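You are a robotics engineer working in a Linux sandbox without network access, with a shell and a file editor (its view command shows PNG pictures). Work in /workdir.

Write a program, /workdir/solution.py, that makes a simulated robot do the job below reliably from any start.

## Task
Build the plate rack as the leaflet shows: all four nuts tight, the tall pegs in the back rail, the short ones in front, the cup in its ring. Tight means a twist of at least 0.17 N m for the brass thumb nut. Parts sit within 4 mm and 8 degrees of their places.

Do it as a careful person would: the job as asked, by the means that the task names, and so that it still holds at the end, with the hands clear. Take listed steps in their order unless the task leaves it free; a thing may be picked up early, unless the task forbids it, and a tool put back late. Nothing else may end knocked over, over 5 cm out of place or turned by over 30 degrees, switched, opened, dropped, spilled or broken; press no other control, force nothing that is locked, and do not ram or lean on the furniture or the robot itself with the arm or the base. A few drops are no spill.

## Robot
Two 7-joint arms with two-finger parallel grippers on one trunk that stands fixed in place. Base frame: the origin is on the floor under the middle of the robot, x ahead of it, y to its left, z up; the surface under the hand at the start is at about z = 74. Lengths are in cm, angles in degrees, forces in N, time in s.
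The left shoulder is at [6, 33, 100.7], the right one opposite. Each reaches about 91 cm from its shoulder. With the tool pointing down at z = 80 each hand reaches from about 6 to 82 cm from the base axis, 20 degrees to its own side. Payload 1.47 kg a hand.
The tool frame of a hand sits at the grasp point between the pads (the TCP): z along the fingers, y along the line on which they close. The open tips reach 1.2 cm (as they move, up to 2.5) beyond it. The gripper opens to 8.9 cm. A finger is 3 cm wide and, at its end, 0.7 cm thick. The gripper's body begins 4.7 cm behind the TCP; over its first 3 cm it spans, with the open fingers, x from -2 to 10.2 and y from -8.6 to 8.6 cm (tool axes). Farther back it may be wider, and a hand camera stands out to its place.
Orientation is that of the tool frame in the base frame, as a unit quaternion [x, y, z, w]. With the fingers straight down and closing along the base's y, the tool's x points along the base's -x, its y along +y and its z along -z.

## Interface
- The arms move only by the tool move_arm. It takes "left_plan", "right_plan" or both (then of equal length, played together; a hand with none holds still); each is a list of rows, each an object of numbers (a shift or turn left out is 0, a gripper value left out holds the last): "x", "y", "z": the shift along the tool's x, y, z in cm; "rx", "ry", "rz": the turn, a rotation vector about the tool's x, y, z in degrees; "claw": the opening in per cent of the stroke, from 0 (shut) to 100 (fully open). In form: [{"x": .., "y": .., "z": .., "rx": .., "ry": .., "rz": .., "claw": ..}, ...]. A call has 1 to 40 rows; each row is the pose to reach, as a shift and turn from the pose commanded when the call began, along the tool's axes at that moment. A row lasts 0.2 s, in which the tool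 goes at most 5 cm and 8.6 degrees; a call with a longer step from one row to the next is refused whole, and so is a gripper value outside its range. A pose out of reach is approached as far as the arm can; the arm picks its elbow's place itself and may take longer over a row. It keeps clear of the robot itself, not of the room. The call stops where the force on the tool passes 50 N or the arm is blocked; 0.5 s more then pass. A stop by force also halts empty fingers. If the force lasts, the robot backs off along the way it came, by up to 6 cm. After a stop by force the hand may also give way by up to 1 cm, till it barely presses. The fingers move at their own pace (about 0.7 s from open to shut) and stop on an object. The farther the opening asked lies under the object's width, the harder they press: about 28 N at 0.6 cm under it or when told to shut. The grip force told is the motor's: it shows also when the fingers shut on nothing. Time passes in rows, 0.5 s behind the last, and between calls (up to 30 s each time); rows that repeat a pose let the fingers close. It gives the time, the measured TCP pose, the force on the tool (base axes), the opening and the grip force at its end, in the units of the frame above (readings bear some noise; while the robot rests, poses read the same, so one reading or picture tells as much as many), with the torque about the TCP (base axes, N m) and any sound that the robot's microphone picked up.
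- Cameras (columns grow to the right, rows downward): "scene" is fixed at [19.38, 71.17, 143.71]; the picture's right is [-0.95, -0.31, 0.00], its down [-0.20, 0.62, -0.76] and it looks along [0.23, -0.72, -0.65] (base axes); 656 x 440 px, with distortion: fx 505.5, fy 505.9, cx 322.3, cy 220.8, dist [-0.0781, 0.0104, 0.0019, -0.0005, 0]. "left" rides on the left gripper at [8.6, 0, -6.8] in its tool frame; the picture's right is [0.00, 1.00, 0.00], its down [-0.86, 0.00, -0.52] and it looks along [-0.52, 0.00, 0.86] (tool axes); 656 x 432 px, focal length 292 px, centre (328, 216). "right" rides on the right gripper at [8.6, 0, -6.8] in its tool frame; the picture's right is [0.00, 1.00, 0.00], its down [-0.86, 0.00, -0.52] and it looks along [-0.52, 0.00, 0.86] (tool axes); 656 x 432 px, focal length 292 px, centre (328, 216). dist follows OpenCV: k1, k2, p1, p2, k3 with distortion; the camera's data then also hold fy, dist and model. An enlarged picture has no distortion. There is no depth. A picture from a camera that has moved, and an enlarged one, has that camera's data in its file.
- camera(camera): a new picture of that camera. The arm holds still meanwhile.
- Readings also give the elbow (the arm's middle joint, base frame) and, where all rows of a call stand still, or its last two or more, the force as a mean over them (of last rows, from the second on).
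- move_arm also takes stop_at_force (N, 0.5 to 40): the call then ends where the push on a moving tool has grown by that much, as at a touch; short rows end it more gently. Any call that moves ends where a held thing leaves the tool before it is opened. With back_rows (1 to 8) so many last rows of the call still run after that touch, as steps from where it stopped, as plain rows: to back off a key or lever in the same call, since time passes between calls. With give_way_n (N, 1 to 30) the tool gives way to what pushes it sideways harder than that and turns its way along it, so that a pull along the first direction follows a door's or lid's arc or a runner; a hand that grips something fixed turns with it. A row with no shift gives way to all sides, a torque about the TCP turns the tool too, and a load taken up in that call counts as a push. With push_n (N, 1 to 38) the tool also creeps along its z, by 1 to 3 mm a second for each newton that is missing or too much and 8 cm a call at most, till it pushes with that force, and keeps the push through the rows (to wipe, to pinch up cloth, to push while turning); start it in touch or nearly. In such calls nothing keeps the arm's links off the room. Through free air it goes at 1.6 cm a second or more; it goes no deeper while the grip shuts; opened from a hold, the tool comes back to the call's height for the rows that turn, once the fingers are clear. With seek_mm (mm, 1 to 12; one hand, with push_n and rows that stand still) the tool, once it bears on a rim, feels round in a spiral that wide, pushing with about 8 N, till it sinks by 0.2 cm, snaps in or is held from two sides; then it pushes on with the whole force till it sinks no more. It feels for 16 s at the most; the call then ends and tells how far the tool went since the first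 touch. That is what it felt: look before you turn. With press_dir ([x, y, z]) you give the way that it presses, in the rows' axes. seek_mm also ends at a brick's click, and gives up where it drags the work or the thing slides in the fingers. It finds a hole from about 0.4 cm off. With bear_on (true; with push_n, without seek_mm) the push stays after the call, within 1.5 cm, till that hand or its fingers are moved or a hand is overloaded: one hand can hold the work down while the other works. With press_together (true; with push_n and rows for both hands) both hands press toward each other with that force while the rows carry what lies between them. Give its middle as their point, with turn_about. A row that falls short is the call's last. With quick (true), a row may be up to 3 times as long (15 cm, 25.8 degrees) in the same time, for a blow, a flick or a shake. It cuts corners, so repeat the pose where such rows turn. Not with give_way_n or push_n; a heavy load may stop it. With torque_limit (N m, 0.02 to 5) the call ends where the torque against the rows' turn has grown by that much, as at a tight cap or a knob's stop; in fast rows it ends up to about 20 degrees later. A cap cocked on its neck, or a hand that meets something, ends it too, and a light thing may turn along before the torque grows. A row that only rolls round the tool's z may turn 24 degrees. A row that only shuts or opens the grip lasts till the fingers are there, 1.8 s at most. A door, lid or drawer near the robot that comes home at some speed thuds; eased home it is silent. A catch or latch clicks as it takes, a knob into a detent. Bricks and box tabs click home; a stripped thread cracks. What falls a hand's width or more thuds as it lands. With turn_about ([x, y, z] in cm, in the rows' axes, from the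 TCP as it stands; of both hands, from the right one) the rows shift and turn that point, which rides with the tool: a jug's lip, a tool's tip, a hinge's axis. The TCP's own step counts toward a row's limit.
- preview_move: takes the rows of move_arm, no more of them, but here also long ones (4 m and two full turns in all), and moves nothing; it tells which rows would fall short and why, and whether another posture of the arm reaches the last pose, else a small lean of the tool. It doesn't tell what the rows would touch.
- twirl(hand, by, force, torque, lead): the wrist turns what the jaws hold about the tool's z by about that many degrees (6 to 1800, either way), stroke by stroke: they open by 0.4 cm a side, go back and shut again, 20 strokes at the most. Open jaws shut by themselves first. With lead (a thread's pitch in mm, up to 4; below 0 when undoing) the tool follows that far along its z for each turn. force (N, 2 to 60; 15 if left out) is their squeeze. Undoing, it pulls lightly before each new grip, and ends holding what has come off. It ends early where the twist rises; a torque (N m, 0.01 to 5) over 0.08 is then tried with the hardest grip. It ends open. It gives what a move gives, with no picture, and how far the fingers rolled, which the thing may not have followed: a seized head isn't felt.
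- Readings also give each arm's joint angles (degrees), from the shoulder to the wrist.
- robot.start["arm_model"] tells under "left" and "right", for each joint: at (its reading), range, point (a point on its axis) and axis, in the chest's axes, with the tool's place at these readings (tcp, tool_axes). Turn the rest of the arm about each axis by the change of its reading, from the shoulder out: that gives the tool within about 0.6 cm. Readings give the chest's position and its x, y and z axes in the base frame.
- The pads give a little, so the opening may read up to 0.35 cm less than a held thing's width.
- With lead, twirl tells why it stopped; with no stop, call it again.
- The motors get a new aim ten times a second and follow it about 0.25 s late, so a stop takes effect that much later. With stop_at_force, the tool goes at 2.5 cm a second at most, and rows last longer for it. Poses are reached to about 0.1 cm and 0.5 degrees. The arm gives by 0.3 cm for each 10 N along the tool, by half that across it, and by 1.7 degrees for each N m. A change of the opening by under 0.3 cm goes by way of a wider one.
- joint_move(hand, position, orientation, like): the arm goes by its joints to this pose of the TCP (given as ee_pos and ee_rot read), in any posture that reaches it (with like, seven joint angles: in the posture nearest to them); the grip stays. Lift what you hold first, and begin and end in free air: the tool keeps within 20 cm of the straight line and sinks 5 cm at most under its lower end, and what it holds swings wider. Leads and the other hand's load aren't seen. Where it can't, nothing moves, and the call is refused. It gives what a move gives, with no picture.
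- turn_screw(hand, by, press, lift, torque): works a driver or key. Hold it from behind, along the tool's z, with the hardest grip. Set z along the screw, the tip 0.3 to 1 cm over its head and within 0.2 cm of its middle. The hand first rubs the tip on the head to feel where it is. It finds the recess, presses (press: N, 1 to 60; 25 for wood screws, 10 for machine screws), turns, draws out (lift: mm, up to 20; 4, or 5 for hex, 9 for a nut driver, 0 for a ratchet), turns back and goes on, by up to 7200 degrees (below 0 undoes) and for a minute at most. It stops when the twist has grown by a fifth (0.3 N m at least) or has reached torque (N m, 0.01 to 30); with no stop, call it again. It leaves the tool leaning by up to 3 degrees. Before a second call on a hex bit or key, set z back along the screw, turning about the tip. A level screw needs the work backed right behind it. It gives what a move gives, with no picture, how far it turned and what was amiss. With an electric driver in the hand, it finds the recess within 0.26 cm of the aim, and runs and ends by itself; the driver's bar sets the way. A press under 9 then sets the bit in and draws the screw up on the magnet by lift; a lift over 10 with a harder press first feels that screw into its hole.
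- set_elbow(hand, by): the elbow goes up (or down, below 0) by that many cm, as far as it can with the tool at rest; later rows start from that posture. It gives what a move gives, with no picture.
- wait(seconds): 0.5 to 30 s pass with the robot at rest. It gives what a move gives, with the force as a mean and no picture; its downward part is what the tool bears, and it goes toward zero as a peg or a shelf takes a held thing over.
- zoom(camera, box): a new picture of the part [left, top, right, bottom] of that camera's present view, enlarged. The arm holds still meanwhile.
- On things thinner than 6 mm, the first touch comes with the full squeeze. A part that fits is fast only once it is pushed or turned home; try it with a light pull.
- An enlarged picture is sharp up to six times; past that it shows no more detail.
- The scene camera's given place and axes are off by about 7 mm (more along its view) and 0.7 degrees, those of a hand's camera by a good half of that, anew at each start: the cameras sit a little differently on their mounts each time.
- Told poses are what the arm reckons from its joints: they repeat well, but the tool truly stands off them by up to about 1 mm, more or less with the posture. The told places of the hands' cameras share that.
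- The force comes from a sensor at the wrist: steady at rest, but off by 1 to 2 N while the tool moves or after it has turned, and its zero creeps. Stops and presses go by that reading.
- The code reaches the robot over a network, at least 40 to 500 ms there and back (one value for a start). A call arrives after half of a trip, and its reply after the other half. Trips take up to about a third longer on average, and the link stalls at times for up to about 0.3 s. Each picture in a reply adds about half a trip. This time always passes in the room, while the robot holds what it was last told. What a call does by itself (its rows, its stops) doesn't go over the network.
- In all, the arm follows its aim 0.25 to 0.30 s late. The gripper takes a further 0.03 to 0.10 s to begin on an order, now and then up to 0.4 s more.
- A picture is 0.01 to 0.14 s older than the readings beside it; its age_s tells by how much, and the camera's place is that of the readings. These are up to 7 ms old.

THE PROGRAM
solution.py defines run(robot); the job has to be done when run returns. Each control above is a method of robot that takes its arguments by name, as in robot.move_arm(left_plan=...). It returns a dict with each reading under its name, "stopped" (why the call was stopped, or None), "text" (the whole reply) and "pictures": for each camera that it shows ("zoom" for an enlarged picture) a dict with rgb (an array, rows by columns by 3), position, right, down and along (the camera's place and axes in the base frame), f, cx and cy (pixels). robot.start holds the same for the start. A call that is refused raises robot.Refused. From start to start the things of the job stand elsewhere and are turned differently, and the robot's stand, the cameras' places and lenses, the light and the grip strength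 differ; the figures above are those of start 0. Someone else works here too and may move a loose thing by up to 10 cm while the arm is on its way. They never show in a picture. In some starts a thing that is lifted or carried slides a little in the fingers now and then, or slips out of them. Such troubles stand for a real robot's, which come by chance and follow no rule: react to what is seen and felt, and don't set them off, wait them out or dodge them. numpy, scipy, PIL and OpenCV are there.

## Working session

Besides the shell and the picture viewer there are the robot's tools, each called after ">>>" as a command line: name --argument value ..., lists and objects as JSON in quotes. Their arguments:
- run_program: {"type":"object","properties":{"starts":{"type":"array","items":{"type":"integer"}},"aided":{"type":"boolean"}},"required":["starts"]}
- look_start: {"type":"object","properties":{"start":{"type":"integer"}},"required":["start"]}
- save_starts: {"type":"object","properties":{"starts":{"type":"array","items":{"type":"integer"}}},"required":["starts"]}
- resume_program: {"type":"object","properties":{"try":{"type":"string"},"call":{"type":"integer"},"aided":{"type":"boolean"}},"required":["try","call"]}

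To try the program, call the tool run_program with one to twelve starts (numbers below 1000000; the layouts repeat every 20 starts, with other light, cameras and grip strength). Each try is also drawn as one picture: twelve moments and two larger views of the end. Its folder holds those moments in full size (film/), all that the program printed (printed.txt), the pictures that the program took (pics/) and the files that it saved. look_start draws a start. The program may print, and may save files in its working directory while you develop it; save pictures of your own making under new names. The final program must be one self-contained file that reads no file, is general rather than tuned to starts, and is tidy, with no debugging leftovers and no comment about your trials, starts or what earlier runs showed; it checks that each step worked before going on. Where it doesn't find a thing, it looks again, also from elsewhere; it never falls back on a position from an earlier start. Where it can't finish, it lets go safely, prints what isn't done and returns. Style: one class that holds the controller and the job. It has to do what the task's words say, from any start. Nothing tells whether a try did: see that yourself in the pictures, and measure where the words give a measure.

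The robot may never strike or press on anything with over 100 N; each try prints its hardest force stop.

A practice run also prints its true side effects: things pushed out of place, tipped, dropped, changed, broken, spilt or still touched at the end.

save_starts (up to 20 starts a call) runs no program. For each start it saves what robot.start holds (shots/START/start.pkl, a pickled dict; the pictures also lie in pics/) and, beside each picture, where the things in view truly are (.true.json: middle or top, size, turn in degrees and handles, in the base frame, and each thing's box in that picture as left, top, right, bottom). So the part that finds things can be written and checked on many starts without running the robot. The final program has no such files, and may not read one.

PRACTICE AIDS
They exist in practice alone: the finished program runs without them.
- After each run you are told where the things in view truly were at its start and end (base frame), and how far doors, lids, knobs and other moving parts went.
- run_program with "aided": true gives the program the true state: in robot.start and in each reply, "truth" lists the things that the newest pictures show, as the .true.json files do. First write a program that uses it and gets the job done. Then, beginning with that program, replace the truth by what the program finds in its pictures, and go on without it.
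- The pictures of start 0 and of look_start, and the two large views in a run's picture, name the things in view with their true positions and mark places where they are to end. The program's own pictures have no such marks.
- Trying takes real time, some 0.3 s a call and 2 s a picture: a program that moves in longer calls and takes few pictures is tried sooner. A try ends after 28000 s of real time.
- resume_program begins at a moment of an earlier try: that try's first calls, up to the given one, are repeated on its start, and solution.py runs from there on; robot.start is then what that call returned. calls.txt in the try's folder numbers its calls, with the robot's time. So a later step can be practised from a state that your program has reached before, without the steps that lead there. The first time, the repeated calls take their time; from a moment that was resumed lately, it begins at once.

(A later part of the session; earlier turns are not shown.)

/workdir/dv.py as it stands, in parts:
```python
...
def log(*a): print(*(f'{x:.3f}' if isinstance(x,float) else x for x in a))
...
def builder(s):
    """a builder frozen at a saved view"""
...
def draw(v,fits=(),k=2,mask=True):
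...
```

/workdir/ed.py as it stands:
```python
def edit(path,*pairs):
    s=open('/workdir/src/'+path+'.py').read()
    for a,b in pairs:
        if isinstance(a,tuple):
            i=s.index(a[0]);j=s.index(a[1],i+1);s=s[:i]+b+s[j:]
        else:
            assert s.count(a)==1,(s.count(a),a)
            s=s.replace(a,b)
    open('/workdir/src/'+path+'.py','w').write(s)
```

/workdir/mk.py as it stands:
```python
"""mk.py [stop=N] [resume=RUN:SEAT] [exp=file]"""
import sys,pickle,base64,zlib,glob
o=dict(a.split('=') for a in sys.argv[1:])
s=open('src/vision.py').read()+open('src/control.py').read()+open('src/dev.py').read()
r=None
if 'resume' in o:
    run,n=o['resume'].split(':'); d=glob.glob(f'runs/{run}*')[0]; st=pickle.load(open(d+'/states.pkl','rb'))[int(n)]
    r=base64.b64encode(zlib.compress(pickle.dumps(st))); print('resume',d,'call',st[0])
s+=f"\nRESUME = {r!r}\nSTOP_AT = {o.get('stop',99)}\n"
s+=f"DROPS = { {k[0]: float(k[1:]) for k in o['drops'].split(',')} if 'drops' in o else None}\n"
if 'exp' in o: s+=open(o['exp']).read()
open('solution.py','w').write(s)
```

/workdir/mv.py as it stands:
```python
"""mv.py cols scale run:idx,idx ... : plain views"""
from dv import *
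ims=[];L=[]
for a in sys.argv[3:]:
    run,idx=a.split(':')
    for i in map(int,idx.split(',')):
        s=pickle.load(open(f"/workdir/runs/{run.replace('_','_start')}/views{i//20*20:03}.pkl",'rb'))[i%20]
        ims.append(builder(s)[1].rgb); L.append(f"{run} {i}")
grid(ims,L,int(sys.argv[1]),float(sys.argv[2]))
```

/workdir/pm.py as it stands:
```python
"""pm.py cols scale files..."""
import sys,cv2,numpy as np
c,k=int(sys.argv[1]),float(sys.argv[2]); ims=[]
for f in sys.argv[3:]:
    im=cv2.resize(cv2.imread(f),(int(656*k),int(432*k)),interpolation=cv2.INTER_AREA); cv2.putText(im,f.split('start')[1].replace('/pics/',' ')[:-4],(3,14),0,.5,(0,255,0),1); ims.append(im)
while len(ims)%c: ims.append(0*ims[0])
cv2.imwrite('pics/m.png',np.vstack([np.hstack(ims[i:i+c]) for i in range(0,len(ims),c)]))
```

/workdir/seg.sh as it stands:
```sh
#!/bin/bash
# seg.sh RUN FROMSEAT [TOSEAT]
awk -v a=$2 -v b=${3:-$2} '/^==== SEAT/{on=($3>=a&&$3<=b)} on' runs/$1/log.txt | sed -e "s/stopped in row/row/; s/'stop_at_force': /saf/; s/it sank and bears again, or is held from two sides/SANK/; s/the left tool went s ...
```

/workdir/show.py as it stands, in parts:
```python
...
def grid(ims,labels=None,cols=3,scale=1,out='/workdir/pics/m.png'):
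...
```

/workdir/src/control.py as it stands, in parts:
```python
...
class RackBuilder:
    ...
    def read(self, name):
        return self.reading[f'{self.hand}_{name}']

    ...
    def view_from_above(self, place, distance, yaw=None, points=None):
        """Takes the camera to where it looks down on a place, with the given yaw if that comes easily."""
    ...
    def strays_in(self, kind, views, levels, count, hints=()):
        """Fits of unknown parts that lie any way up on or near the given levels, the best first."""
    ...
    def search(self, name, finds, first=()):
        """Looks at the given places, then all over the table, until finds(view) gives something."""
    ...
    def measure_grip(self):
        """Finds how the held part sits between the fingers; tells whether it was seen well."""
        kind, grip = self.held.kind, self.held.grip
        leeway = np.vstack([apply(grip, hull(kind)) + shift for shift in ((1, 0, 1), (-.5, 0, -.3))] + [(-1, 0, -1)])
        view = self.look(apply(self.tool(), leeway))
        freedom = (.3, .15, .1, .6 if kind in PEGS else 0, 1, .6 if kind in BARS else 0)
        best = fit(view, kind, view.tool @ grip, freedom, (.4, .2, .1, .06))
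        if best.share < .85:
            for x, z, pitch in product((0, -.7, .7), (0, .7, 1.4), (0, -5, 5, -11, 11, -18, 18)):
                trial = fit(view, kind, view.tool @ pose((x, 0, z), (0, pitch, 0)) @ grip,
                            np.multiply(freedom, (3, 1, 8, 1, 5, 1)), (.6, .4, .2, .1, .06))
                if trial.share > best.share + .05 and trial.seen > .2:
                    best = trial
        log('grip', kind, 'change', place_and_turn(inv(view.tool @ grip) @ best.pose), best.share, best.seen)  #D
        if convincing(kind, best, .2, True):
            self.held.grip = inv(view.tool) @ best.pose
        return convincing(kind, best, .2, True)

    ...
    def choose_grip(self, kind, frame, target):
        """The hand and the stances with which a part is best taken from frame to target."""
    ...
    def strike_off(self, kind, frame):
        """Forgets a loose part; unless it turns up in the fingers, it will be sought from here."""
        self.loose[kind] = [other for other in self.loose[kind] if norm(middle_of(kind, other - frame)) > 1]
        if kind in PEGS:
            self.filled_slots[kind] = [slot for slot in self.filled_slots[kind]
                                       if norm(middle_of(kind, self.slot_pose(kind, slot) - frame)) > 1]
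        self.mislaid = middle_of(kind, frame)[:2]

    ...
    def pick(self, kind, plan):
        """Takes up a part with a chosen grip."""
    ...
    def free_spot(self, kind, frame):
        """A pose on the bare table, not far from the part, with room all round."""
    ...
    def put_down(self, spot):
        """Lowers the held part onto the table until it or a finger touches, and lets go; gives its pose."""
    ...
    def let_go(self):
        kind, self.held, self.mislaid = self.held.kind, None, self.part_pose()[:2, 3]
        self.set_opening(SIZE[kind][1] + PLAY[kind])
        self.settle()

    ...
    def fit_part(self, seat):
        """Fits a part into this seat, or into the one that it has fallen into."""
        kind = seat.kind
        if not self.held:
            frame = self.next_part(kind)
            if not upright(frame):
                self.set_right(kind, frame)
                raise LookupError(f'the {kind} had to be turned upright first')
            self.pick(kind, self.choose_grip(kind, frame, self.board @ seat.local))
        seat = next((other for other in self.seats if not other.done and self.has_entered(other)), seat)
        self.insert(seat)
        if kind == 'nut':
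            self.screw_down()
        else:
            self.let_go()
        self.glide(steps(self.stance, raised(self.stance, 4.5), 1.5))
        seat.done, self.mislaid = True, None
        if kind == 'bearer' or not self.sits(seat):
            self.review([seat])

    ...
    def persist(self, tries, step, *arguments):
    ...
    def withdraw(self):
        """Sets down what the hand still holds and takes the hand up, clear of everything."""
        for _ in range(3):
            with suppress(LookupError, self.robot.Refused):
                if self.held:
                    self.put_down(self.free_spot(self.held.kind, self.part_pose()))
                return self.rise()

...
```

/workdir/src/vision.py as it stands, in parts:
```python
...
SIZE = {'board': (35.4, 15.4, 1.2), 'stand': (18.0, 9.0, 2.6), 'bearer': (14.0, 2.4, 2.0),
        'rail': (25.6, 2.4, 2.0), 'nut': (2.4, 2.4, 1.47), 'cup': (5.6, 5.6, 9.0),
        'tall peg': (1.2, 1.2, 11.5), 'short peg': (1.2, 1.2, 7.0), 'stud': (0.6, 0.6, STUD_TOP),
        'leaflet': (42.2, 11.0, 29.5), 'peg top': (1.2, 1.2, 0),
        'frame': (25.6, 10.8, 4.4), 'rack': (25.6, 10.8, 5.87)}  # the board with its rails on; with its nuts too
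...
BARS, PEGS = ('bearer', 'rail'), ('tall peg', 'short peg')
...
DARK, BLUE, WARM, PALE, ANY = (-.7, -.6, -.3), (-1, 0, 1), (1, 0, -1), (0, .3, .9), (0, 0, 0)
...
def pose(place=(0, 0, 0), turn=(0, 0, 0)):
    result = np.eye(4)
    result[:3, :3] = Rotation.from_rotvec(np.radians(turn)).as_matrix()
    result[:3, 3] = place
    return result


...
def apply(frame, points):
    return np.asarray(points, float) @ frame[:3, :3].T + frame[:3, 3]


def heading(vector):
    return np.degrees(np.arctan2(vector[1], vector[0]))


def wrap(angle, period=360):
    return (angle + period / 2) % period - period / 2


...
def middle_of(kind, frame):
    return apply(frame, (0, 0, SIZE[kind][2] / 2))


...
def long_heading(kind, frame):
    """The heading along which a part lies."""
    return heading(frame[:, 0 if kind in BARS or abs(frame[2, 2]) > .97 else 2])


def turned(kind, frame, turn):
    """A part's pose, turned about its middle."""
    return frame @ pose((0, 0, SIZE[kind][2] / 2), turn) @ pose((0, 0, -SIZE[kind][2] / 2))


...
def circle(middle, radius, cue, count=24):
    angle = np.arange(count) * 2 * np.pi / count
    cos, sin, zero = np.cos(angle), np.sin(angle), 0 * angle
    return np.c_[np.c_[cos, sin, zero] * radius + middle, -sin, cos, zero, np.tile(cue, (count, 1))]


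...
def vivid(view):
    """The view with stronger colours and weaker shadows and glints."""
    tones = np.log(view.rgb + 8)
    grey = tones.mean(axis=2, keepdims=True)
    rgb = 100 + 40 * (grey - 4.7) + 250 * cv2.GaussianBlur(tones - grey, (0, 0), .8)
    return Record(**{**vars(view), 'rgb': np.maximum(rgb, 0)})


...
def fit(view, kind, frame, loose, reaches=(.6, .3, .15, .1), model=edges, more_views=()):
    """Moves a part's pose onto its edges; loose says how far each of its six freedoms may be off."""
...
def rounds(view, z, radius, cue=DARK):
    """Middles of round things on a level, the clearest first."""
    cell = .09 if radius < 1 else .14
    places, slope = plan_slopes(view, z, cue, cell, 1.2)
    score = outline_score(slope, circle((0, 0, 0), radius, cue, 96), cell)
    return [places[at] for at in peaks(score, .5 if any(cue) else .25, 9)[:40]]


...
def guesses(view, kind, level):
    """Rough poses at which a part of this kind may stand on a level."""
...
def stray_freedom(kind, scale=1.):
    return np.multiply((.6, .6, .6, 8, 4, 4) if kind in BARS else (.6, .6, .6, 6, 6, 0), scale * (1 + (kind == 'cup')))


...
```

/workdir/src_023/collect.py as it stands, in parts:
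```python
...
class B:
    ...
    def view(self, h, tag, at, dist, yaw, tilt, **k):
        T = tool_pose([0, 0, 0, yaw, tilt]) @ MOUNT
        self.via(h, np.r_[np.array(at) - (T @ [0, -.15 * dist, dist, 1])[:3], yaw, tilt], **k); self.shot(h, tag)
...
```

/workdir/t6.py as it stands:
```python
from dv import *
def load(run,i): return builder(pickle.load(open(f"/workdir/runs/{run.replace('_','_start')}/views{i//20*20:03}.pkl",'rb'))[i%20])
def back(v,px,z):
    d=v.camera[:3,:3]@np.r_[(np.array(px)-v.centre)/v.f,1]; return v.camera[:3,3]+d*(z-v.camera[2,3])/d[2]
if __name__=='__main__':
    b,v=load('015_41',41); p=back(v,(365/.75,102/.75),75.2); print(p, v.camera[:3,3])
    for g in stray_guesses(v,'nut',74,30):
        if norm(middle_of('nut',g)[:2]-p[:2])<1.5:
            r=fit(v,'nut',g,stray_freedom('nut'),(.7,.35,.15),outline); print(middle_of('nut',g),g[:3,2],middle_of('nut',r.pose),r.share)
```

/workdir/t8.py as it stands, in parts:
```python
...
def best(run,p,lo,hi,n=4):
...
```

View /workdir/pics/m.png

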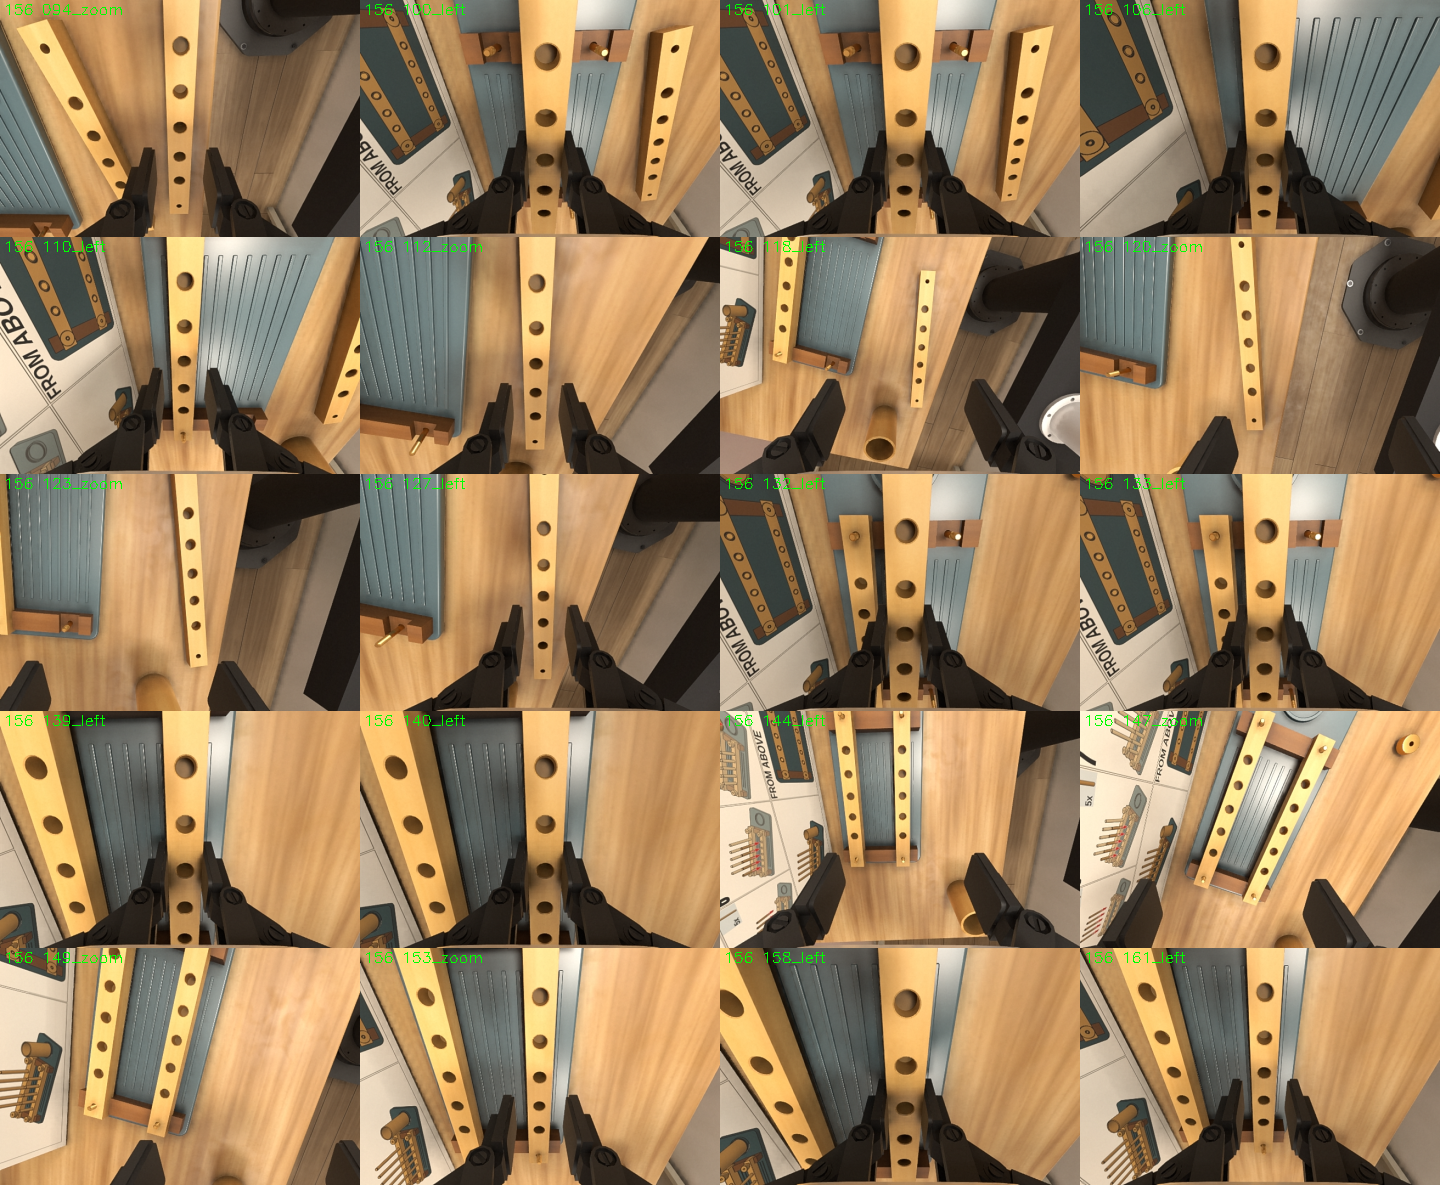

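```bash
cd /workdir && for k in bearer rail nut tall short cup; do echo -n "$k n=$(cat runs/0{16,18,20,21,22}_*/log.txt | grep -c "^grip $k") : "; cat runs/0{16,18,20,21,22}_*/log.txt | grep "^grip $k" | awk '{print $(NF-1)}' | sort -n | head -14 | tr '\n' ' '; echo; done; grep -H "^grip \(rail\|bearer\)" runs/0{16,17,18,19,20,21,22}_*/log.txt | awk '$(NF-1)<0.88' | sed 's/runs.//; s/.log.txt//' | head -40
cat > t27.py <<'E'
from t6 import *
import re
log0=log
for f in sorted(glob.glob('runs/021*/log.txt'))[:4]:
    L=open(f).read().split('\n')
    for i,l in enumerate(L):
        if l.startswith('grip rail') or l.startswith('grip bearer'):
            n=int(re.search(r' V(\d+)',L[i-1]).group(1)); s=pickle.load(open(f[:-7]+f'views{n//20*20:03}.pkl','rb'))[n%20]; o=[]
            for dx in (0,-1.5,1.5,-3.4,3.4,-5,5,-6.8,6.8):
                b,v=builder(s); g=b.held.grip.copy(); b.held.grip=g@pose((dx,0,0)); R=[]
                import dv; dv.log=lambda *a: R.append(a)
                b.measure_grip(); o.append(f'{(inv(g)@b.held.grip)[0,3]:.1f}:{R[0][-2]:.2f}')
            print(l.split()[1],*o)
E
python3 t27.py
```

```text
bearer n=118 : 0.836 0.856 0.856 0.862 0.869 0.874 0.876 0.876 0.879 0.881 0.884 0.888 0.892 0.897 
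rail n=119 : 0.848 0.861 0.921 0.922 0.923 0.924 0.934 0.938 0.94 0.945 0.95 0.952 0.952 0.957 
nut n=255 : 0.822 0.848 0.848 0.87 0.87 0.891 0.913 0.913 0.913 0.913 0.913 0.932 0.933 0.933 
tall n=232 : 0.871 0.877 0.877 0.879 0.885 0.887 0.889 0.891 0.892 0.897 0.898 0.903 0.904 0.905 
short n=240 : 0.0741 0.0755 0.0769 0.0769 0.0962 0.098 0.111 0.125 0.127 0.6 0.625 0.625 0.667 0.688 
cup n=40 : 0.872 0.907 0.926 0.929 0.948 0.95 0.95 0.951 0.952 0.965 0.967 0.967 0.967 0.971 
016_start60:grip bearer change [0.03 0. -0.15 0. -0.67 -0.03] 0.876 0.752
016_start61:grip bearer change [0. 0.07 -0.02 0. 0.18 0.45] 0.836 0.905
016_start65:grip bearer change [0.01 -0.04 -0.01 -0. -0.18 0.02] 0.856 0.752
016_start66:grip bearer change [-0.01 0. 0.02 0. 0.11 0.08] 0.869 0.756
016_start66:grip bearer change [0.03 0. 0.02 0. 0.07 0.08] 0.879 0.756
016_start71:grip bearer change [0. 0.02 0.02 -0. -0.01 0.12] 0.876 0.752
018_start89:grip bearer change [-0.01 -0.02 -0.02 0. 0.09 -0.42] 0.874 0.748
021_start115:grip bearer change [-0.03 -0.01 0. -0. -0.2 -0.09] 0.862 0.784
021_start119:grip bearer change [0.01 0. 0.03 0. 0.02 -0.15] 0.856 0.752
021_start124:grip rail change [-0.05 0.02 -0.02 -0. 0.51 0.04] 0.861 0.806
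021_start124:grip rail change [0.01 0.02 -0.02 0. 0.39 0.04] 0.848 0.796
bearer -0.0:0.86 -0.0:0.85 1.5:0.45 -3.4:0.48 3.4:0.57 -5.0:0.49 4.9:0.65 -8.6:0.73 8.4:0.73
bearer -0.0:0.95 -0.0:0.95 1.5:0.47 -3.4:0.47 3.4:0.59 -5.0:0.53 5.0:0.59 -8.5:0.79 8.4:0.85
rail -0.0:0.94 -0.1:0.93 -0.0:0.94 -3.4:0.73 3.4:0.85 -3.5:0.73 3.4:0.85 -6.9:0.65 6.8:0.84
rail -0.0:0.92 -0.1:0.93 -0.0:0.91 -3.4:0.73 3.4:0.83 -3.5:0.72 3.4:0.83 -6.9:0.64 6.8:0.82
bearer -0.0:0.97 -0.0:0.98 1.5:0.39 -3.4:0.43 3.4:0.45 -5.0:0.34 5.0:0.52 -8.6:0.76 8.4:0.81
bearer -0.0:0.99 -0.0:0.99 1.5:0.45 -3.4:0.47 3.4:0.41 -5.0:0.44 5.0:0.51 -8.3:0.86 8.4:0.81
rail -0.1:0.99 -0.1:0.99 -0.1:0.99 -3.5:0.77 3.3:0.83 -3.5:0.78 3.3:0.83 -6.9:0.72 6.7:0.81
rail -0.1:0.99 -0.1:0.99 -0.1:0.99 -3.5:0.77 3.3:0.85 -3.5:0.77 3.3:0.84 -6.9:0.70 6.7:0.82
bearer 0.0:0.94 0.0:0.94 1.5:0.56 -3.4:0.61 3.4:0.50 -5.0:0.51 5.0:0.59 -8.5:0.67 8.4:0.80
bearer 0.0:0.86 0.0:0.86 1.5:0.51 -3.4:0.55 3.4:0.53 -5.0:0.47 5.0:0.57 -8.4:0.67 8.4:0.73
rail -0.0:0.99 -0.0:1.00 -0.0:0.99 -3.4:0.80 3.4:0.88 -3.4:0.80 3.4:0.87 -6.9:0.72 6.8:0.82
rail -0.0:0.99 -0.0:0.99 0.0:0.99 -3.4:0.79 3.4:0.85 -3.4:0.80 3.4:0.86 -6.9:0.72 6.8:0.81
bearer 0.0:0.92 0.0:0.92 1.5:0.50 -3.4:0.49 3.4:0.46 -5.0:0.39 5.0:0.55 -8.3:0.77 8.4:0.78
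bearer 0.0:0.95 0.0:0.95 1.5:0.56 -3.4:0.44 3.4:0.46 -5.0:0.47 5.0:0.54 -7.9:0.76 8.4:0.76
rail -0.0:0.99 -0.1:0.99 -0.0:0.99 -3.5:0.74 3.4:0.81 -3.5:0.75 3.4:0.81 -6.9:0.67 6.8:0.76
rail 0.0:0.98 -0.1:0.95 0.0:0.98 -3.4:0.72 3.4:0.82 -3.4:0.72 3.4:0.82 -6.9:0.67 6.8:0.75grep: runs/019_*/log.txt: No such file or directory
```

```bash
cd /workdir && cat > e4.py <<'E'
from ed import edit
edit('control',
("""        if best.share < .85:
            for x, z, pitch in product((0, -.7, .7), (0, .7, 1.4), (0, -5, 5, -11, 11, -18, 18)):
""","""        if best.share < (.93 if kind in BARS else .85):
            slides = product((0, -.7, .7), (0, .7, 1.4), (0, -5, 5, -11, 11, -18, 18))
            starts = [pose((x, 0, z), (0, pitch, 0)) @ grip for x, z, pitch in slides]
            if kind in BARS:
                starts += [grip @ pose((x, 0, 0)) for x in np.linspace(-.45, .45, 30) * SIZE[kind][0]]
            for start in starts:
"""),
("""                trial = fit(view, kind, view.tool @ pose((x, 0, z), (0, pitch, 0)) @ grip,
                            np.multiply(freedom, (3, 1, 8, 1, 5, 1)), (.6, .4, .2, .1, .06))
""","""                trial = fit(view, kind, view.tool @ start, freedom * (3, 1, 8, 1, 5, 1), (.6, .4, .2, .1, .06))
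"""),
("freedom = (.3, .15, .1, .6 if kind in PEGS else 0, 1, .6 if kind in BARS else 0)","freedom = np.array([.3, .15, .1, .6 if kind in PEGS else 0, 1, .6 if kind in BARS else 0])"),
("""            self.pick(kind, self.choose_grip(kind, frame, self.board @ seat.local))
""","""            self.pick(kind, self.choose_grip(kind, frame, self.board @ seat.local))
            meant = self.held.grip
            if kind in BARS and self.measure_grip() and abs(self.held.grip - meant)[0, 3] > 2:
                self.let_go()
                raise LookupError(f'the {kind} was not gripped at the right spot')
"""))
E
python3 e4.py; python3 t27.py
```

```text
bearer -0.0:0.86 -0.0:0.85 -0.0:0.86 -0.0:0.86 -0.0:0.84 -0.0:0.86 -0.0:0.86 -0.0:0.86 8.4:0.73
bearer -0.0:0.95 -0.0:0.95 -0.0:0.95 -0.0:0.95 -0.0:0.95 -0.0:0.95 -0.0:0.95 -0.0:0.95 8.4:0.85
rail -0.0:0.94 -0.1:0.93 -0.0:0.94 -0.0:0.93 -0.0:0.93 -0.0:0.93 -0.0:0.94 -0.0:0.94 -0.0:0.94
rail -0.0:0.92 -0.1:0.93 -0.0:0.91 -0.0:0.92 -0.0:0.92 -0.0:0.92 -0.0:0.91 -0.0:0.92 -0.0:0.91
bearer -0.0:0.97 -0.0:0.98 -0.0:0.97 -0.0:0.97 -0.0:0.97 -0.0:0.97 -0.0:0.97 -11.8:0.95 8.4:0.81
bearer -0.0:0.99 -0.0:0.99 -0.0:0.99 -0.0:0.99 -0.0:0.99 -0.0:0.99 -0.0:0.99 -0.0:0.99 -0.0:0.99
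rail -0.1:0.99 -0.1:0.99 -0.1:0.99 -0.1:0.99 -0.1:0.99 -0.1:0.99 -0.1:0.99 -0.1:0.99 -0.1:0.99
rail -0.1:0.99 -0.1:0.99 -0.1:0.99 -0.1:0.99 -0.1:0.99 -0.1:0.99 -0.1:0.99 -0.1:0.99 -0.1:0.99
bearer 0.0:0.94 0.0:0.94 0.0:0.94 0.0:0.94 0.0:0.94 0.0:0.94 0.0:0.94 -12.6:0.95 0.0:0.94
bearer 0.0:0.86 0.0:0.86 0.0:0.86 0.0:0.86 0.0:0.86 0.0:0.86 0.0:0.86 -12.6:0.85 0.0:0.87
rail -0.0:0.99 -0.0:1.00 -0.0:0.99 -0.0:0.99 -0.0:0.99 -0.0:0.99 -0.0:0.99 -0.0:0.99 -0.0:0.99
rail -0.0:0.99 -0.0:0.99 0.0:0.99 -0.0:0.99 -0.0:0.99 -0.0:0.99 -0.0:0.99 -0.0:0.99 -0.0:0.99
bearer 0.0:0.92 0.0:0.92 0.0:0.92 0.0:0.92 0.0:0.92 0.0:0.92 0.0:0.92 0.0:0.92 0.0:0.92
bearer 0.0:0.95 0.0:0.95 0.0:0.95 0.0:0.95 0.0:0.95 0.0:0.95 0.0:0.95 -12.3:0.92 0.0:0.95
rail -0.0:0.99 -0.1:0.99 -0.0:0.99 -0.1:0.99 -0.1:0.98 -0.1:0.98 -0.1:0.99 -0.1:0.98 -0.1:0.98
rail 0.0:0.98 -0.1:0.95 0.0:0.98 0.0:0.98 0.0:0.98 0.0:0.98 0.0:0.98 0.0:0.98 0.0:0.98
```

```bash
cd /workdir && for s in 140 141 146; do W=150 ./seg.sh 022_start$s 18 | grep -v " mv \|set_elbow\|^rack" | awk '/^#/{printf "%s ",$2; next}{print}' | head -22; echo; done; cat exp_rec.py
```

```text
==== SEAT 18 call 672
plan cup right 1.56 [34.24 32.92 82. 60. 16.] [52.34 -7.87 83.2 89.21 16.] 0
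V144 sight cup [0.1 -0.03 0. 0. 0. 0.] 0.953 1
DROP cup 19 22
TROUBLE the cup slipped out of the fingers
V145 strays 1 [([39.76, -7.89, 76.94, -0.1 , 1. , 1.])]
V146 V147 strays 2 [([39.72, -7.88, 76.89, 0. , 1. , 1.])]
plan cup right 8.16 [42.44 -7.92 77.41 -0.88 -24.] [36.03 -17.59 81.23 90. 65.94] 0
V148 sight cup [0.08 -0.03 -0.08 0.12 0.22 -0.] 0.694 1
TROUBLE the cup had to be turned upright first
V149 strays 1 []
V150 strays 1 []
V151 strays 1 []
V152 strays 1 [([49.45, -46.9 , 76.65, -0.65, 0.66, 1.])]
V153 V154 strays 2 []
V155 strays 1 []
V156 strays 1 [([35.18, -18.08, 77.19, -0.01, 0.73, 0.66]), ([58.19, 10.84, 80.03, 0.07, 0.73, 0.57])]
V157 V158 strays 2 []
V159 V160 strays 2 []
V161 strays 1 []
V162 strays 1 []
V163 strays 1 []

==== SEAT 18 call 773
plan cup left 2.15 [28.39 41.75 82. 0. 0.] [46.62 11.29 83.2 -91.24 0.] 0
V188 sight cup [-0.09 0.03 0. 0. 0. 0.] 1 1
DROP cup 9 18
TROUBLE the cup slipped out of the fingers
V189 strays 1 [([34.43, 17.66, 76.85, 0.03, 1. , 1.])]
V190 V191 strays 2 [([34.42, 17.63, 76.85, -0. , 1. , 1.])]
plan cup left 14.9 [34.4 20.54 77.21 -89.7 48.] [31.73 -1.37 81.41 -90. -42.18] 0
V192 sight cup [0.12 0.01 0.1 -0.05 0.68 0.] 1 1
TROUBLE the fingers did not get hold of the cup
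V193 strays 1 [([34.44, 17.69, 76.86, 0.04, 1. , 1.])]
V194 V195 strays 2 [([34.43, 17.63, 76.83, -0. , 1. , 1.])]
plan cup left 3.35 [34.42 20.06 77.38 -89.74 -8.] [31.73 1.42 77.35 -90. -8.18] 0
V196 sight cup [0.05 0.06 0.01 0.2 -0.21 -0.] 0.985 1
TROUBLE the cup had to be turned upright first
V197 strays 1 [([32.58, -1.07, 76.8 , 0.01, 0.93, 1.])]
V198 V199 strays 2 [([32.6 , -0.97, 76.8 , 0. , 0.93, 1.])]
plan cup left 6.41 [32.6 1.94 77.19 -90.12 48.] [31.73 -5.87 81.42 -90. -41.73] 0
V200 sight cup [0.13 0.02 0.12 -0.18 0.27 0.] 1 1
TROUBLE the cup had to be turned upright first
V201 strays 1 []
V202 strays 1 []

==== SEAT 18 call 627
plan cup left 1.45 [39.2 36.68 82. 0. 0.] [50.81 -6.92 83.2 -90.53 0.] 0
V127 sight cup [-0. -0.05 0. 0. 0. 0.] 0.955 1
DROP cup 10 24
TROUBLE the cup slipped out of the fingers
V128 strays 1 []
V129 strays 1 []
V130 strays 1 []
V131 strays 1 []
V132 strays 1 []
V133 strays 1 []
V134 strays 1 []
V135 strays 1 []
V136 strays 1 []
V137 strays 1 []
V138 strays 1 [([56.32, 13.77, 80.82, 0.07, 0.68, 0.64])]
V139 V140 strays 2 []
V141 strays 1 [([46.69, 0.36, 81.58, 0. , 0.69, 0.62])]
V142 V143 strays 2 []
V144 strays 1 []
V145 strays 1 []
V146 strays 1 []

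def EXPERIMENT(b):
    if not b.mounts: b.persist(4, b.survey)
    for n, seat in enumerate(b.seats):
        if seat.done: continue
        if n >= STOP_AT: break
        STATES[n] = (b.robot.n, b.state(), {k: v for k, v in b.reading.items() if k not in ('pictures', 'truth', 'text')}); log('==== SEAT', n, 'call', b.robot.n)
        rng = b.robot.rng
        b.robot.drop = [int(rng.random() < .25), rng.random()] if rng.random() < DROPS.get(seat.kind[0], 0) else None
        try:
            with contextlib.redirect_stdout(None):
                while not seat.done: b.persist(12, b.fit_part, seat)
        except RuntimeError as e:
            print('FAIL', n, e); log('FAIL', e); b.withdraw()
            return
    try: b.review([s for s in b.seats[4:] if s.done])
    except LookupError as e: print(e)
    b.withdraw()
import contextlib
```

```bash
cd /workdir && cat > e4.py <<'E'
from ed import edit
edit('control',("if trial.share > best.share + .05 and trial.seen > .2:","if trial.share > best.share + .05 and trial.met > best.met and trial.seen > .2:"))
E
python3 e4.py; python3 t27.py | head -8; python3 mv.py 3 .6 022_140:149,150,156 022_141:201,202,203 022_146:128,129,130; cp pics/m.png pics/m1.png; python3 pm.py 3 .6 $(for s in 140 141 146; do ls runs/022_start$s/film/* | tail -1; done); python3 -c "
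import cv2,numpy as np
a=cv2.imread('pics/m1.png');b=cv2.imread('pics/m.png');cv2.imwrite('pics/m.png',np.vstack([a,cv2.resize(b,(a.shape[1],b.shape[0]))]))"
```

```text
bearer -0.0:0.86 -0.0:0.85 -0.0:0.86 -0.0:0.86 -0.0:0.84 -0.0:0.86 -0.0:0.86 -0.0:0.86 8.4:0.73
bearer -0.0:0.95 -0.0:0.95 -0.0:0.95 -0.0:0.95 -0.0:0.95 -0.0:0.95 -0.0:0.95 -0.0:0.95 8.4:0.85
rail -0.0:0.94 -0.1:0.93 -0.0:0.94 -0.0:0.93 -0.0:0.93 -0.0:0.93 -0.0:0.94 -0.0:0.94 -0.0:0.94
rail -0.0:0.92 -0.1:0.93 -0.0:0.91 -0.0:0.92 -0.0:0.92 -0.0:0.92 -0.0:0.91 -0.0:0.92 -0.0:0.91
bearer -0.0:0.97 -0.0:0.98 -0.0:0.97 -0.0:0.97 -0.0:0.97 -0.0:0.97 -0.0:0.97 -0.0:0.97 8.4:0.81
bearer -0.0:0.99 -0.0:0.99 -0.0:0.99 -0.0:0.99 -0.0:0.99 -0.0:0.99 -0.0:0.99 -0.0:0.99 -0.0:0.99
rail -0.1:0.99 -0.1:0.99 -0.1:0.99 -0.1:0.99 -0.1:0.99 -0.1:0.99 -0.1:0.99 -0.1:0.99 -0.1:0.99
rail -0.1:0.99 -0.1:0.99 -0.1:0.99 -0.1:0.99 -0.1:0.99 -0.1:0.99 -0.1:0.99 -0.1:0.99 -0.1:0.99
```

View /workdir/pics/m.png

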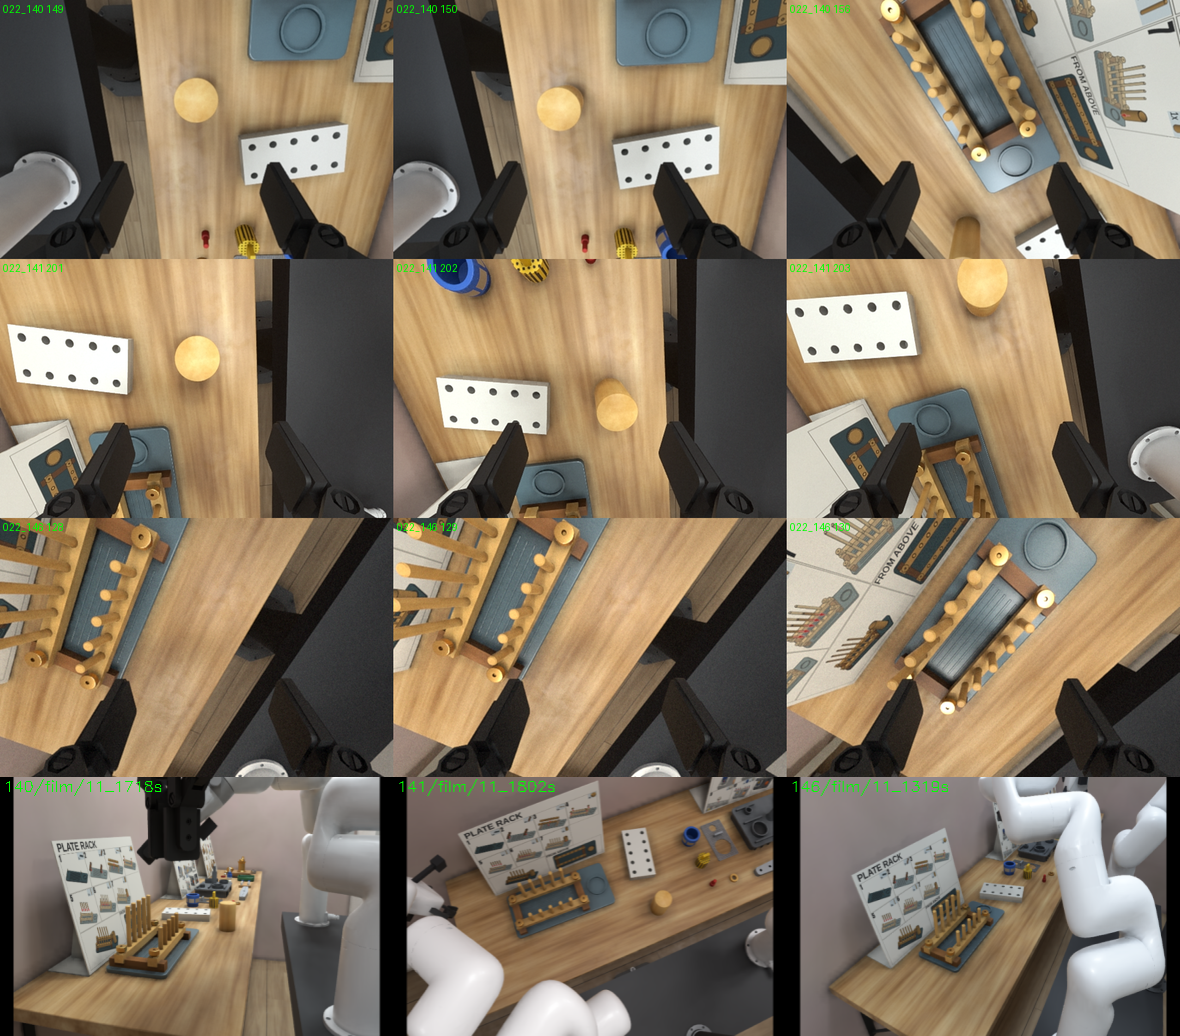

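```bash
cd /workdir && cat > e4.py <<'E'
from ed import edit
edit('control',
("""            across = pose(middle, (0, 0, long_heading(kind, rough.pose)))
            views = [self.view_from_above(apply(across, (0, side * distance, 0)), distance, None, points)
                     for side in (-.3, .3)]
""","""            along, across = pose(turn=(0, 0, long_heading(kind, rough.pose)))[:3, :2].T * distance
            aside = .55 * along if kind == 'cup' else .3 * across  # the cup has to show which end is open
            views = [self.view_from_above(place, distance, None, points) for place in (middle - aside, middle + aside)]
"""))
edit('vision',
("parts += [circle((0, 0, height), 2.4, ANY, 32)]","parts += [circle((0, 0, height), 2.4, DARK, 32)]"),
("""    if kind in PEGS:
        standing = [pose((x, y, level)) for x, y, _ in rounds(view, level + height, .56, ANY)[:count]]
    else:
        standing = guesses(view, kind, level)[:2 * count]
""","""    standing = [] if kind in PEGS else guesses(view, kind, level)[:2 * count]
    if kind in (*PEGS, 'cup'):
        standing += [pose((x, y, level)) for x, y, _ in rounds(view, level + height, width / 2 - .04, ANY)[:count]]
    if kind in ('nut', 'bearer', 'cup'):
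        standing += [turned(kind, frame, (0, 180, 0)) for frame in standing]
"""),
("""    return (standing + [turned(kind, frame, (0, 180, 0)) for frame in standing if kind in ('nut', 'bearer')] +
            [turned(kind, frame @ lying, turn) for frame in found for turn in turns])
""","""    return standing + [turned(kind, frame @ lying, turn) for frame in found for turn in turns]
"""))
E
python3 e4.py; cat > t28.py <<'E'
from t6 import *
for run,I in (('022_140',(145,149,150,156)),('022_141',(189,201,202,203))):
    for i in I:
        b,v=load(run,i); print(run,i,end=' '); b.strays_in('cup',[v],(0,1.2,2.8,4.4),8)
E
python3 t28.py | sed 's/array//g; s/  */ /g'; python3 mk.py exp=exp_rec.py drops=c1 resume=022_start140:18
```

```text
022_140 145 strays 1 [([39.76, -7.89, 76.94, -0.1 , 1. , 1. ])]
022_140 149 strays 1 [([ 35.83, -17. , 78.48, -1. , 0.92, 1. ])]
022_140 150 strays 1 [([ 35.99, -17.06, 78.46, -1. , 1. , 1. ])]
022_140 156 strays 1 [([ 35.18, -18.08, 77.19, -0.01, 0.73, 0.66]), ([58.19, 10.85, 80.03, 0.07, 0.71, 0.59])]
022_141 189 strays 1 [([34.43, 17.66, 76.85, 0.03, 1. , 1. ]), ([36.25, 15.93, 79.78, -1. , 0.71, 1. ])]
022_141 201 strays 1 [([31.85, -5.62, 78.29, -1. , 0.9 , 1. ])]
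022_141 202 strays 1 [([31.76, -5.52, 78.28, -1. , 1. , 1. ])]
022_141 203 strays 1 [([31.75, -5.59, 78.21, -1. , 1. , 0.76])]
resume runs/022_start140 call 672
```

```bash
cd /workdir && cat > exp_cup.py <<'E'

def EXPERIMENT(b):
    rng = b.robot.rng; seat = b.seats[18]
    for n in range(5):
        log('==== SEAT', 18 + n, 'call', b.robot.n)
        try:
            frame = b.loose['cup'][0]; b.strike_off('cup', frame); spot = b.free_spot('cup', frame); options = []
            for yaw in rng.uniform(0, 360, 4):
                bed = turned('cup', spot @ pose((0, 0, -1.7), (0, 0, yaw)), (90, 0, 0)); options.append((b.choose_grip('cup', frame, bed), bed))
            plan, bed = min(options, key=lambda o: o[0].cost)
            b.pick('cup', plan); f = b.put_down(bed); log('LAID', middle_of('cup', f), f[:3, 2])
            with contextlib.redirect_stdout(None):
                while not seat.done: b.persist(12, b.fit_part, seat)
            seat.done = False; b.loose['cup'] = [b.board @ seat.local]
        except (RuntimeError, LookupError) as e:
            print('FAIL', n, e); log('FAIL', e); break
    b.withdraw()
import contextlib
E
python3 mk.py exp=exp_cup.py resume=022_start140:4
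```

```text
resume runs/022_start140 call 122
```

>>> resume_program --try "022_start140" --call 122

```text
start 140: the program ran to its end; ended at 953 s after 235 calls; force stops 0; side effects: none; picture: runs/024_start140/film.png
truly, at the start (base frame, cm): blue drip board middle [52.7, 5.8, 76.8], turned -91.0 degrees; notched bearer middle [48.7, 28.8, 75.0], turned -96.0 degrees; peg rail middle [30.4, 6.2, 75.0], turned -87.0 degrees; notched bearer middle [55.9, 35.2, 75.0], turned -91.0 degrees; peg rail middle [36.8, 6.2, 75.0], turned -83.0 degrees; short peg middle [59.7, -24.4, 77.9], turned -83.0 degrees; short peg middle [56.1, -24.8, 77.9], turned -83.0 degrees; short peg middle [52.6, -25.3, 77.9], turned -83.0 degrees; short peg middle [49.0, -25.7, 77.9], turned -83.0 degrees; short peg middle [45.4, -26.1, 77.9], turned -83.0 degrees; tall peg middle [60.4, -29.9, 80.1], turned -83.0 degrees; tall peg middle [56.8, -30.4, 80.1], turned -83.0 degrees; tall peg middle [53.2, -30.8, 80.1], turned -83.0 degrees; tall peg middle [49.7, -31.2, 80.1], turned -83.0 degrees; tall peg middle [46.1, -31.7, 80.1], turned -83.0 degrees; cutlery cup middle [34.3, 32.9, 78.5], turned -77.0 degrees
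truly, at the end (base frame, cm): blue drip board middle [52.5, 5.8, 76.8], turned -91.0 degrees; notched bearer middle [52.4, -1.4, 76.2], turned -91.0 degrees; peg rail middle [56.8, 9.8, 77.4], turned -91.0 degrees; notched bearer middle [52.8, 21.0, 76.2], turned -91.0 degrees; peg rail middle [48.4, 9.8, 77.4], turned -91.0 degrees; short peg middle [59.7, -24.4, 77.9], turned -83.0 degrees; short peg middle [56.1, -24.8, 77.9], turned -83.0 degrees; short peg middle [52.6, -25.3, 77.9], turned -83.0 degrees; short peg middle [49.0, -25.7, 77.9], turned -83.0 degrees; short peg middle [45.4, -26.1, 77.9], turned -83.0 degrees; tall peg middle [60.4, -29.9, 80.1], turned -83.0 degrees; tall peg middle [56.8, -30.4, 80.1], turned -83.0 degrees; tall peg middle [53.2, -30.8, 80.1], turned -83.0 degrees; tall peg middle [49.7, -31.2, 80.1], turned -83.0 degrees; tall peg middle [46.1, -31.7, 80.1], turned -83.0 degrees; cutlery cup middle [36.4, 29.3, 76.8], turned -1.0 degrees
FAIL 0 a step went wrong time and again
```

```bash
cd /workdir && python3 ev.py 024; W=170 ./seg.sh 024_start140 18 | grep -v "^frame" | head -44
```

```text
024_start140 
  18: c124 s (z76.7 u0.0 0.79) UP s (z78.4 u-1.0 0.99) UP s (z76.7 u0.0 0.78) UP s (z78.4 u-1.0 1.) UP s (z76.7 u0.0 0.79) UP s (z78.4 u-1.0 1.) UP s (z76.7 u0.0 0.76) UP s (z78.4 u-1.0 1.) UP s (z76.8 u0.0 0.76) s (z76.7 u0.0 0.78) UP s (z78.4 u-1.0 0.99) UP s (z76.8 u0.0 0.75) s (z76.7 u0.0 0.76) UP s (z78.4 u-1.0 1.) UP FAIL
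==== SEAT 18 call 122
plan cup left 124 [34.24 32.92 82. -90. 48.] [36.23 25.92 77.09 -86.74 -42.] 0
#123 t307.1 l mv 13 [34.24 32.94 88.51] [-89.9 48.2 -0.] o3.23/0 J 5 -35 70 -139
#124 t308.8 l mv 2 [34.25 32.95 88.5] [-90. 48.1 0.] o6.95/0 J 5 -35 70 -139
#125 V0 sight 2.2
sight cup [0.01 0.01 0. 0. 0. 0.] 1 1
#126 t311.0 l mv 4 [34.26 32.96 85.79] [-90. 48.1 0.] o6.95/0 J 6 -36 68 -145
#127 t314.3 l mv 12 {saf7} [34.3 32.96 81.96] [-90. 48.1 0.] F [0. -0.2 -0.1] M [0.01 -0.01 0.] o6.95/0 J 7 -36 65 -153
#128 t316.6 l mv 2 [34.3 32.96 81.97] [-90. 48.1 0.] o5.43/28 J 7 -36 65 -153
#129 t321.5 l mv 20 [36.24 25.95 80.1] [-86.7 -41.8 0.3] o5.43/28 J 1 34 67 -23
#130 t322.8 l set_elbow {'by': 25} [36.24 25.95 80.11] [-86.7 -41.8 0.3] o5.43/28 J 1 34 67 -23
#131 t329.3 l mv 38 {saf4} [36.25 25.96 76.79] [-86.6 -42.2 0.4] F [0.2 -0.1 0.4] M [0.01 0.01 0.02] o5.43/28 J 2 32 65 -17 row 27: FORCE LINE
#132 t330.8 l mv 2 [36.25 25.96 76.79] [-86.7 -42.1 0.3] o7.04/0 J 2 32 65 -17
#133 t333.3 l mv 8 [36.23 25.9 81.79] [-86.9 -42.1 0.2] o7.04/0 J 1 34 68 -25
LAID [36.05 29.42 76.77] [0.06 -1. -0.]
#134 t336.8 l mv 13 [34.95 37.87 95.76] [-78.4 14.9 -0.1] o7.04/0 J -4 -15 66 -97
#135 t338.4 l mv 2 [34.95 37.87 95.75] [-78.4 14.9 -0.1] o8.89/0 J -4 -15 66 -97
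#136 V1 view_from_above 1
strays 1 [([36.16, 29.44, 76.93, 0.03, 1. , 1.])]
#137 t345.1 l mv 10 [36.48 22.06 90.51] [-86.8 15. 0.] o8.89/0 J 11 1 50 -88
#138 V2 view_from_above 1.8
#139 t349.1 l mv 12 [33.43 45.83 90.48] [-64. 15. 0.1] o8.89/0 J -13 -21 55 -99
#140 V3 view_from_above 2
strays 2 [([36.11, 29.37, 76.72, 0.02, 0.79, 0.6])]
plan cup left 6.15 [35.96 32.28 77.14 -86.97 48.] [36.03 29.05 81.42 -90. -41.01] 0
#141 t355.1 l mv 2 [33.44 45.82 90.49] [-64. 15. 0.1] o7.0/0 J -13 -21 55 -99
#142 t358.1 l mv 10 [35.99 32.29 83.65] [-87.1 47.8 0.2] o7.0/0 J 12 -39 64 -147
#143 V4 sight 1.6
sight cup [-0.11 -0.05 0.02 -0.18 0.98 -0.] 1 1
#144 t360.2 l mv 3 [35.97 32.31 82.39] [-86.8 47.8 0.1] o7.0/0 J 12 -39 64 -150
#145 t364.3 l mv 16 {saf7} [35.97 32.25 77.15] [-86.7 47.8 0.1] F [0. -0.1 0.1] M [0.02 0. 0.01] o7.0/0 J 11 -36 64 -162
#146 t366.4 l mv 2 [35.97 32.24 77.16] [-86.6 48.3 0.] o5.48/28 J 11 -36 64 -162
#147 t370.9 l mv 18 [36.06 28.98 84.4] [-89.9 -41.8 0.] o5.48/28 J 4 27 66 -34
#148 t376.6 l mv 38 {saf4} [36.12 28.97 81.37] [-89.9 -41.8 -0.] F [-0.1 0.1 -0.4] M [-0.01 -0.01 -0.01] o5.48/28 J 4 27 63 -29 row 24: FORCE LINE
#149 t378.1 l mv 2 [36.11 28.97 81.37] [-89.9 -41.8 -0.] o6.95/0 J 4 27 63 -29
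#150 t380.6 l mv 8 [36.08 28.97 86.41] [-89.9 -41.8 -0.] o6.95/0 J 5 27 68 -37
TROUBLE the cup had to be turned upright first
#151 t383.9 l mv 12 [35.94 33.35 95.78] [-87.2 15. -0.3] o6.95/0 J 7 -16 65 -96
#152 t385.6 l mv 2 [35.94 33.35 95.77] [-87.2 15. -0.3] o8.89/0 J 7 -16 65 -96
#153 V5 view_from_above 1
strays 1 [([36.12, 29.32, 78.25, -1. , 0.94, 1.])]
#154 t391.9 l mv 9 [47.75 34. 91.8] [-85. 14.9 -0.2] o8.89/0 J 12 -20 55 -102
#155 V6 view_from_above 1.9
#156 t395.8 l mv 12 [24.23 37.3 90.18] [-91.6 30. 0.1] o8.89/0 J -8 -32 74 -121
```

```bash
cd /workdir && cat > t29.py <<'E'
from t6 import *
b,v=load('024_140',2); _,w=load('024_140',3)
f=turned('cup',pose((36.11,29.37,76.8-4.5),(0,0,3)),(90,0,0)); ims=[]
for g in (f,turned('cup',f,(180,0,0))):
    for u in (v,w):
        r=fit(vivid(u),'cup',g,stray_freedom('cup',.3),(.35,.15),outline); print(g[:3,2],r.share,r.seen); ims.append(draw(u,[r]))
grid(ims,list('abcd'),2,.4)
E
python3 t29.py
```

```text
[ 0.05 -1.    0.  ] 0.9387755102040817 1.0
[ 0.05 -1.    0.  ] 1.0 0.4117647058823529
[-0.05  1.   -0.  ] 1.0 1.0
[-0.05  1.   -0.  ] 0.5166666666666667 0.6
```

View /workdir/pics/m.png

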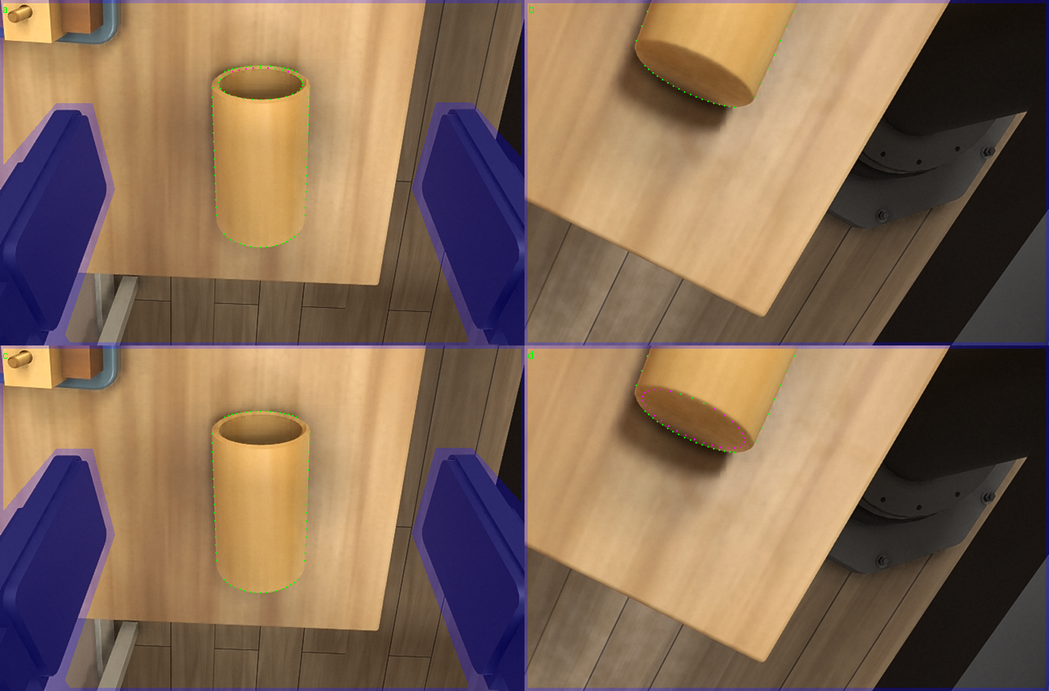

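```bash
cd /workdir && cat > e4.py <<'E'
from ed import edit
edit('control',
(("""            along, across = pose(turn""","""            for result in self.strays_in(kind, views, np.arange"""),
"""            along, across = pose(turn=(0, 0, long_heading(kind, rough.pose)))[:3, :2].T * distance
            aside, yaw = .3 * across, None
            if kind == 'cup':  # it has to show which end is open
                aside, yaw = .5 * along, wrap(heading(across), 180)
            views = [self.view_from_above(place, distance, yaw, points) for place in (middle - aside, middle + aside)]
"""))
E
python3 e4.py; python3 mk.py exp=exp_cup.py resume=022_start140:4
```

```text
resume runs/022_start140 call 122
```

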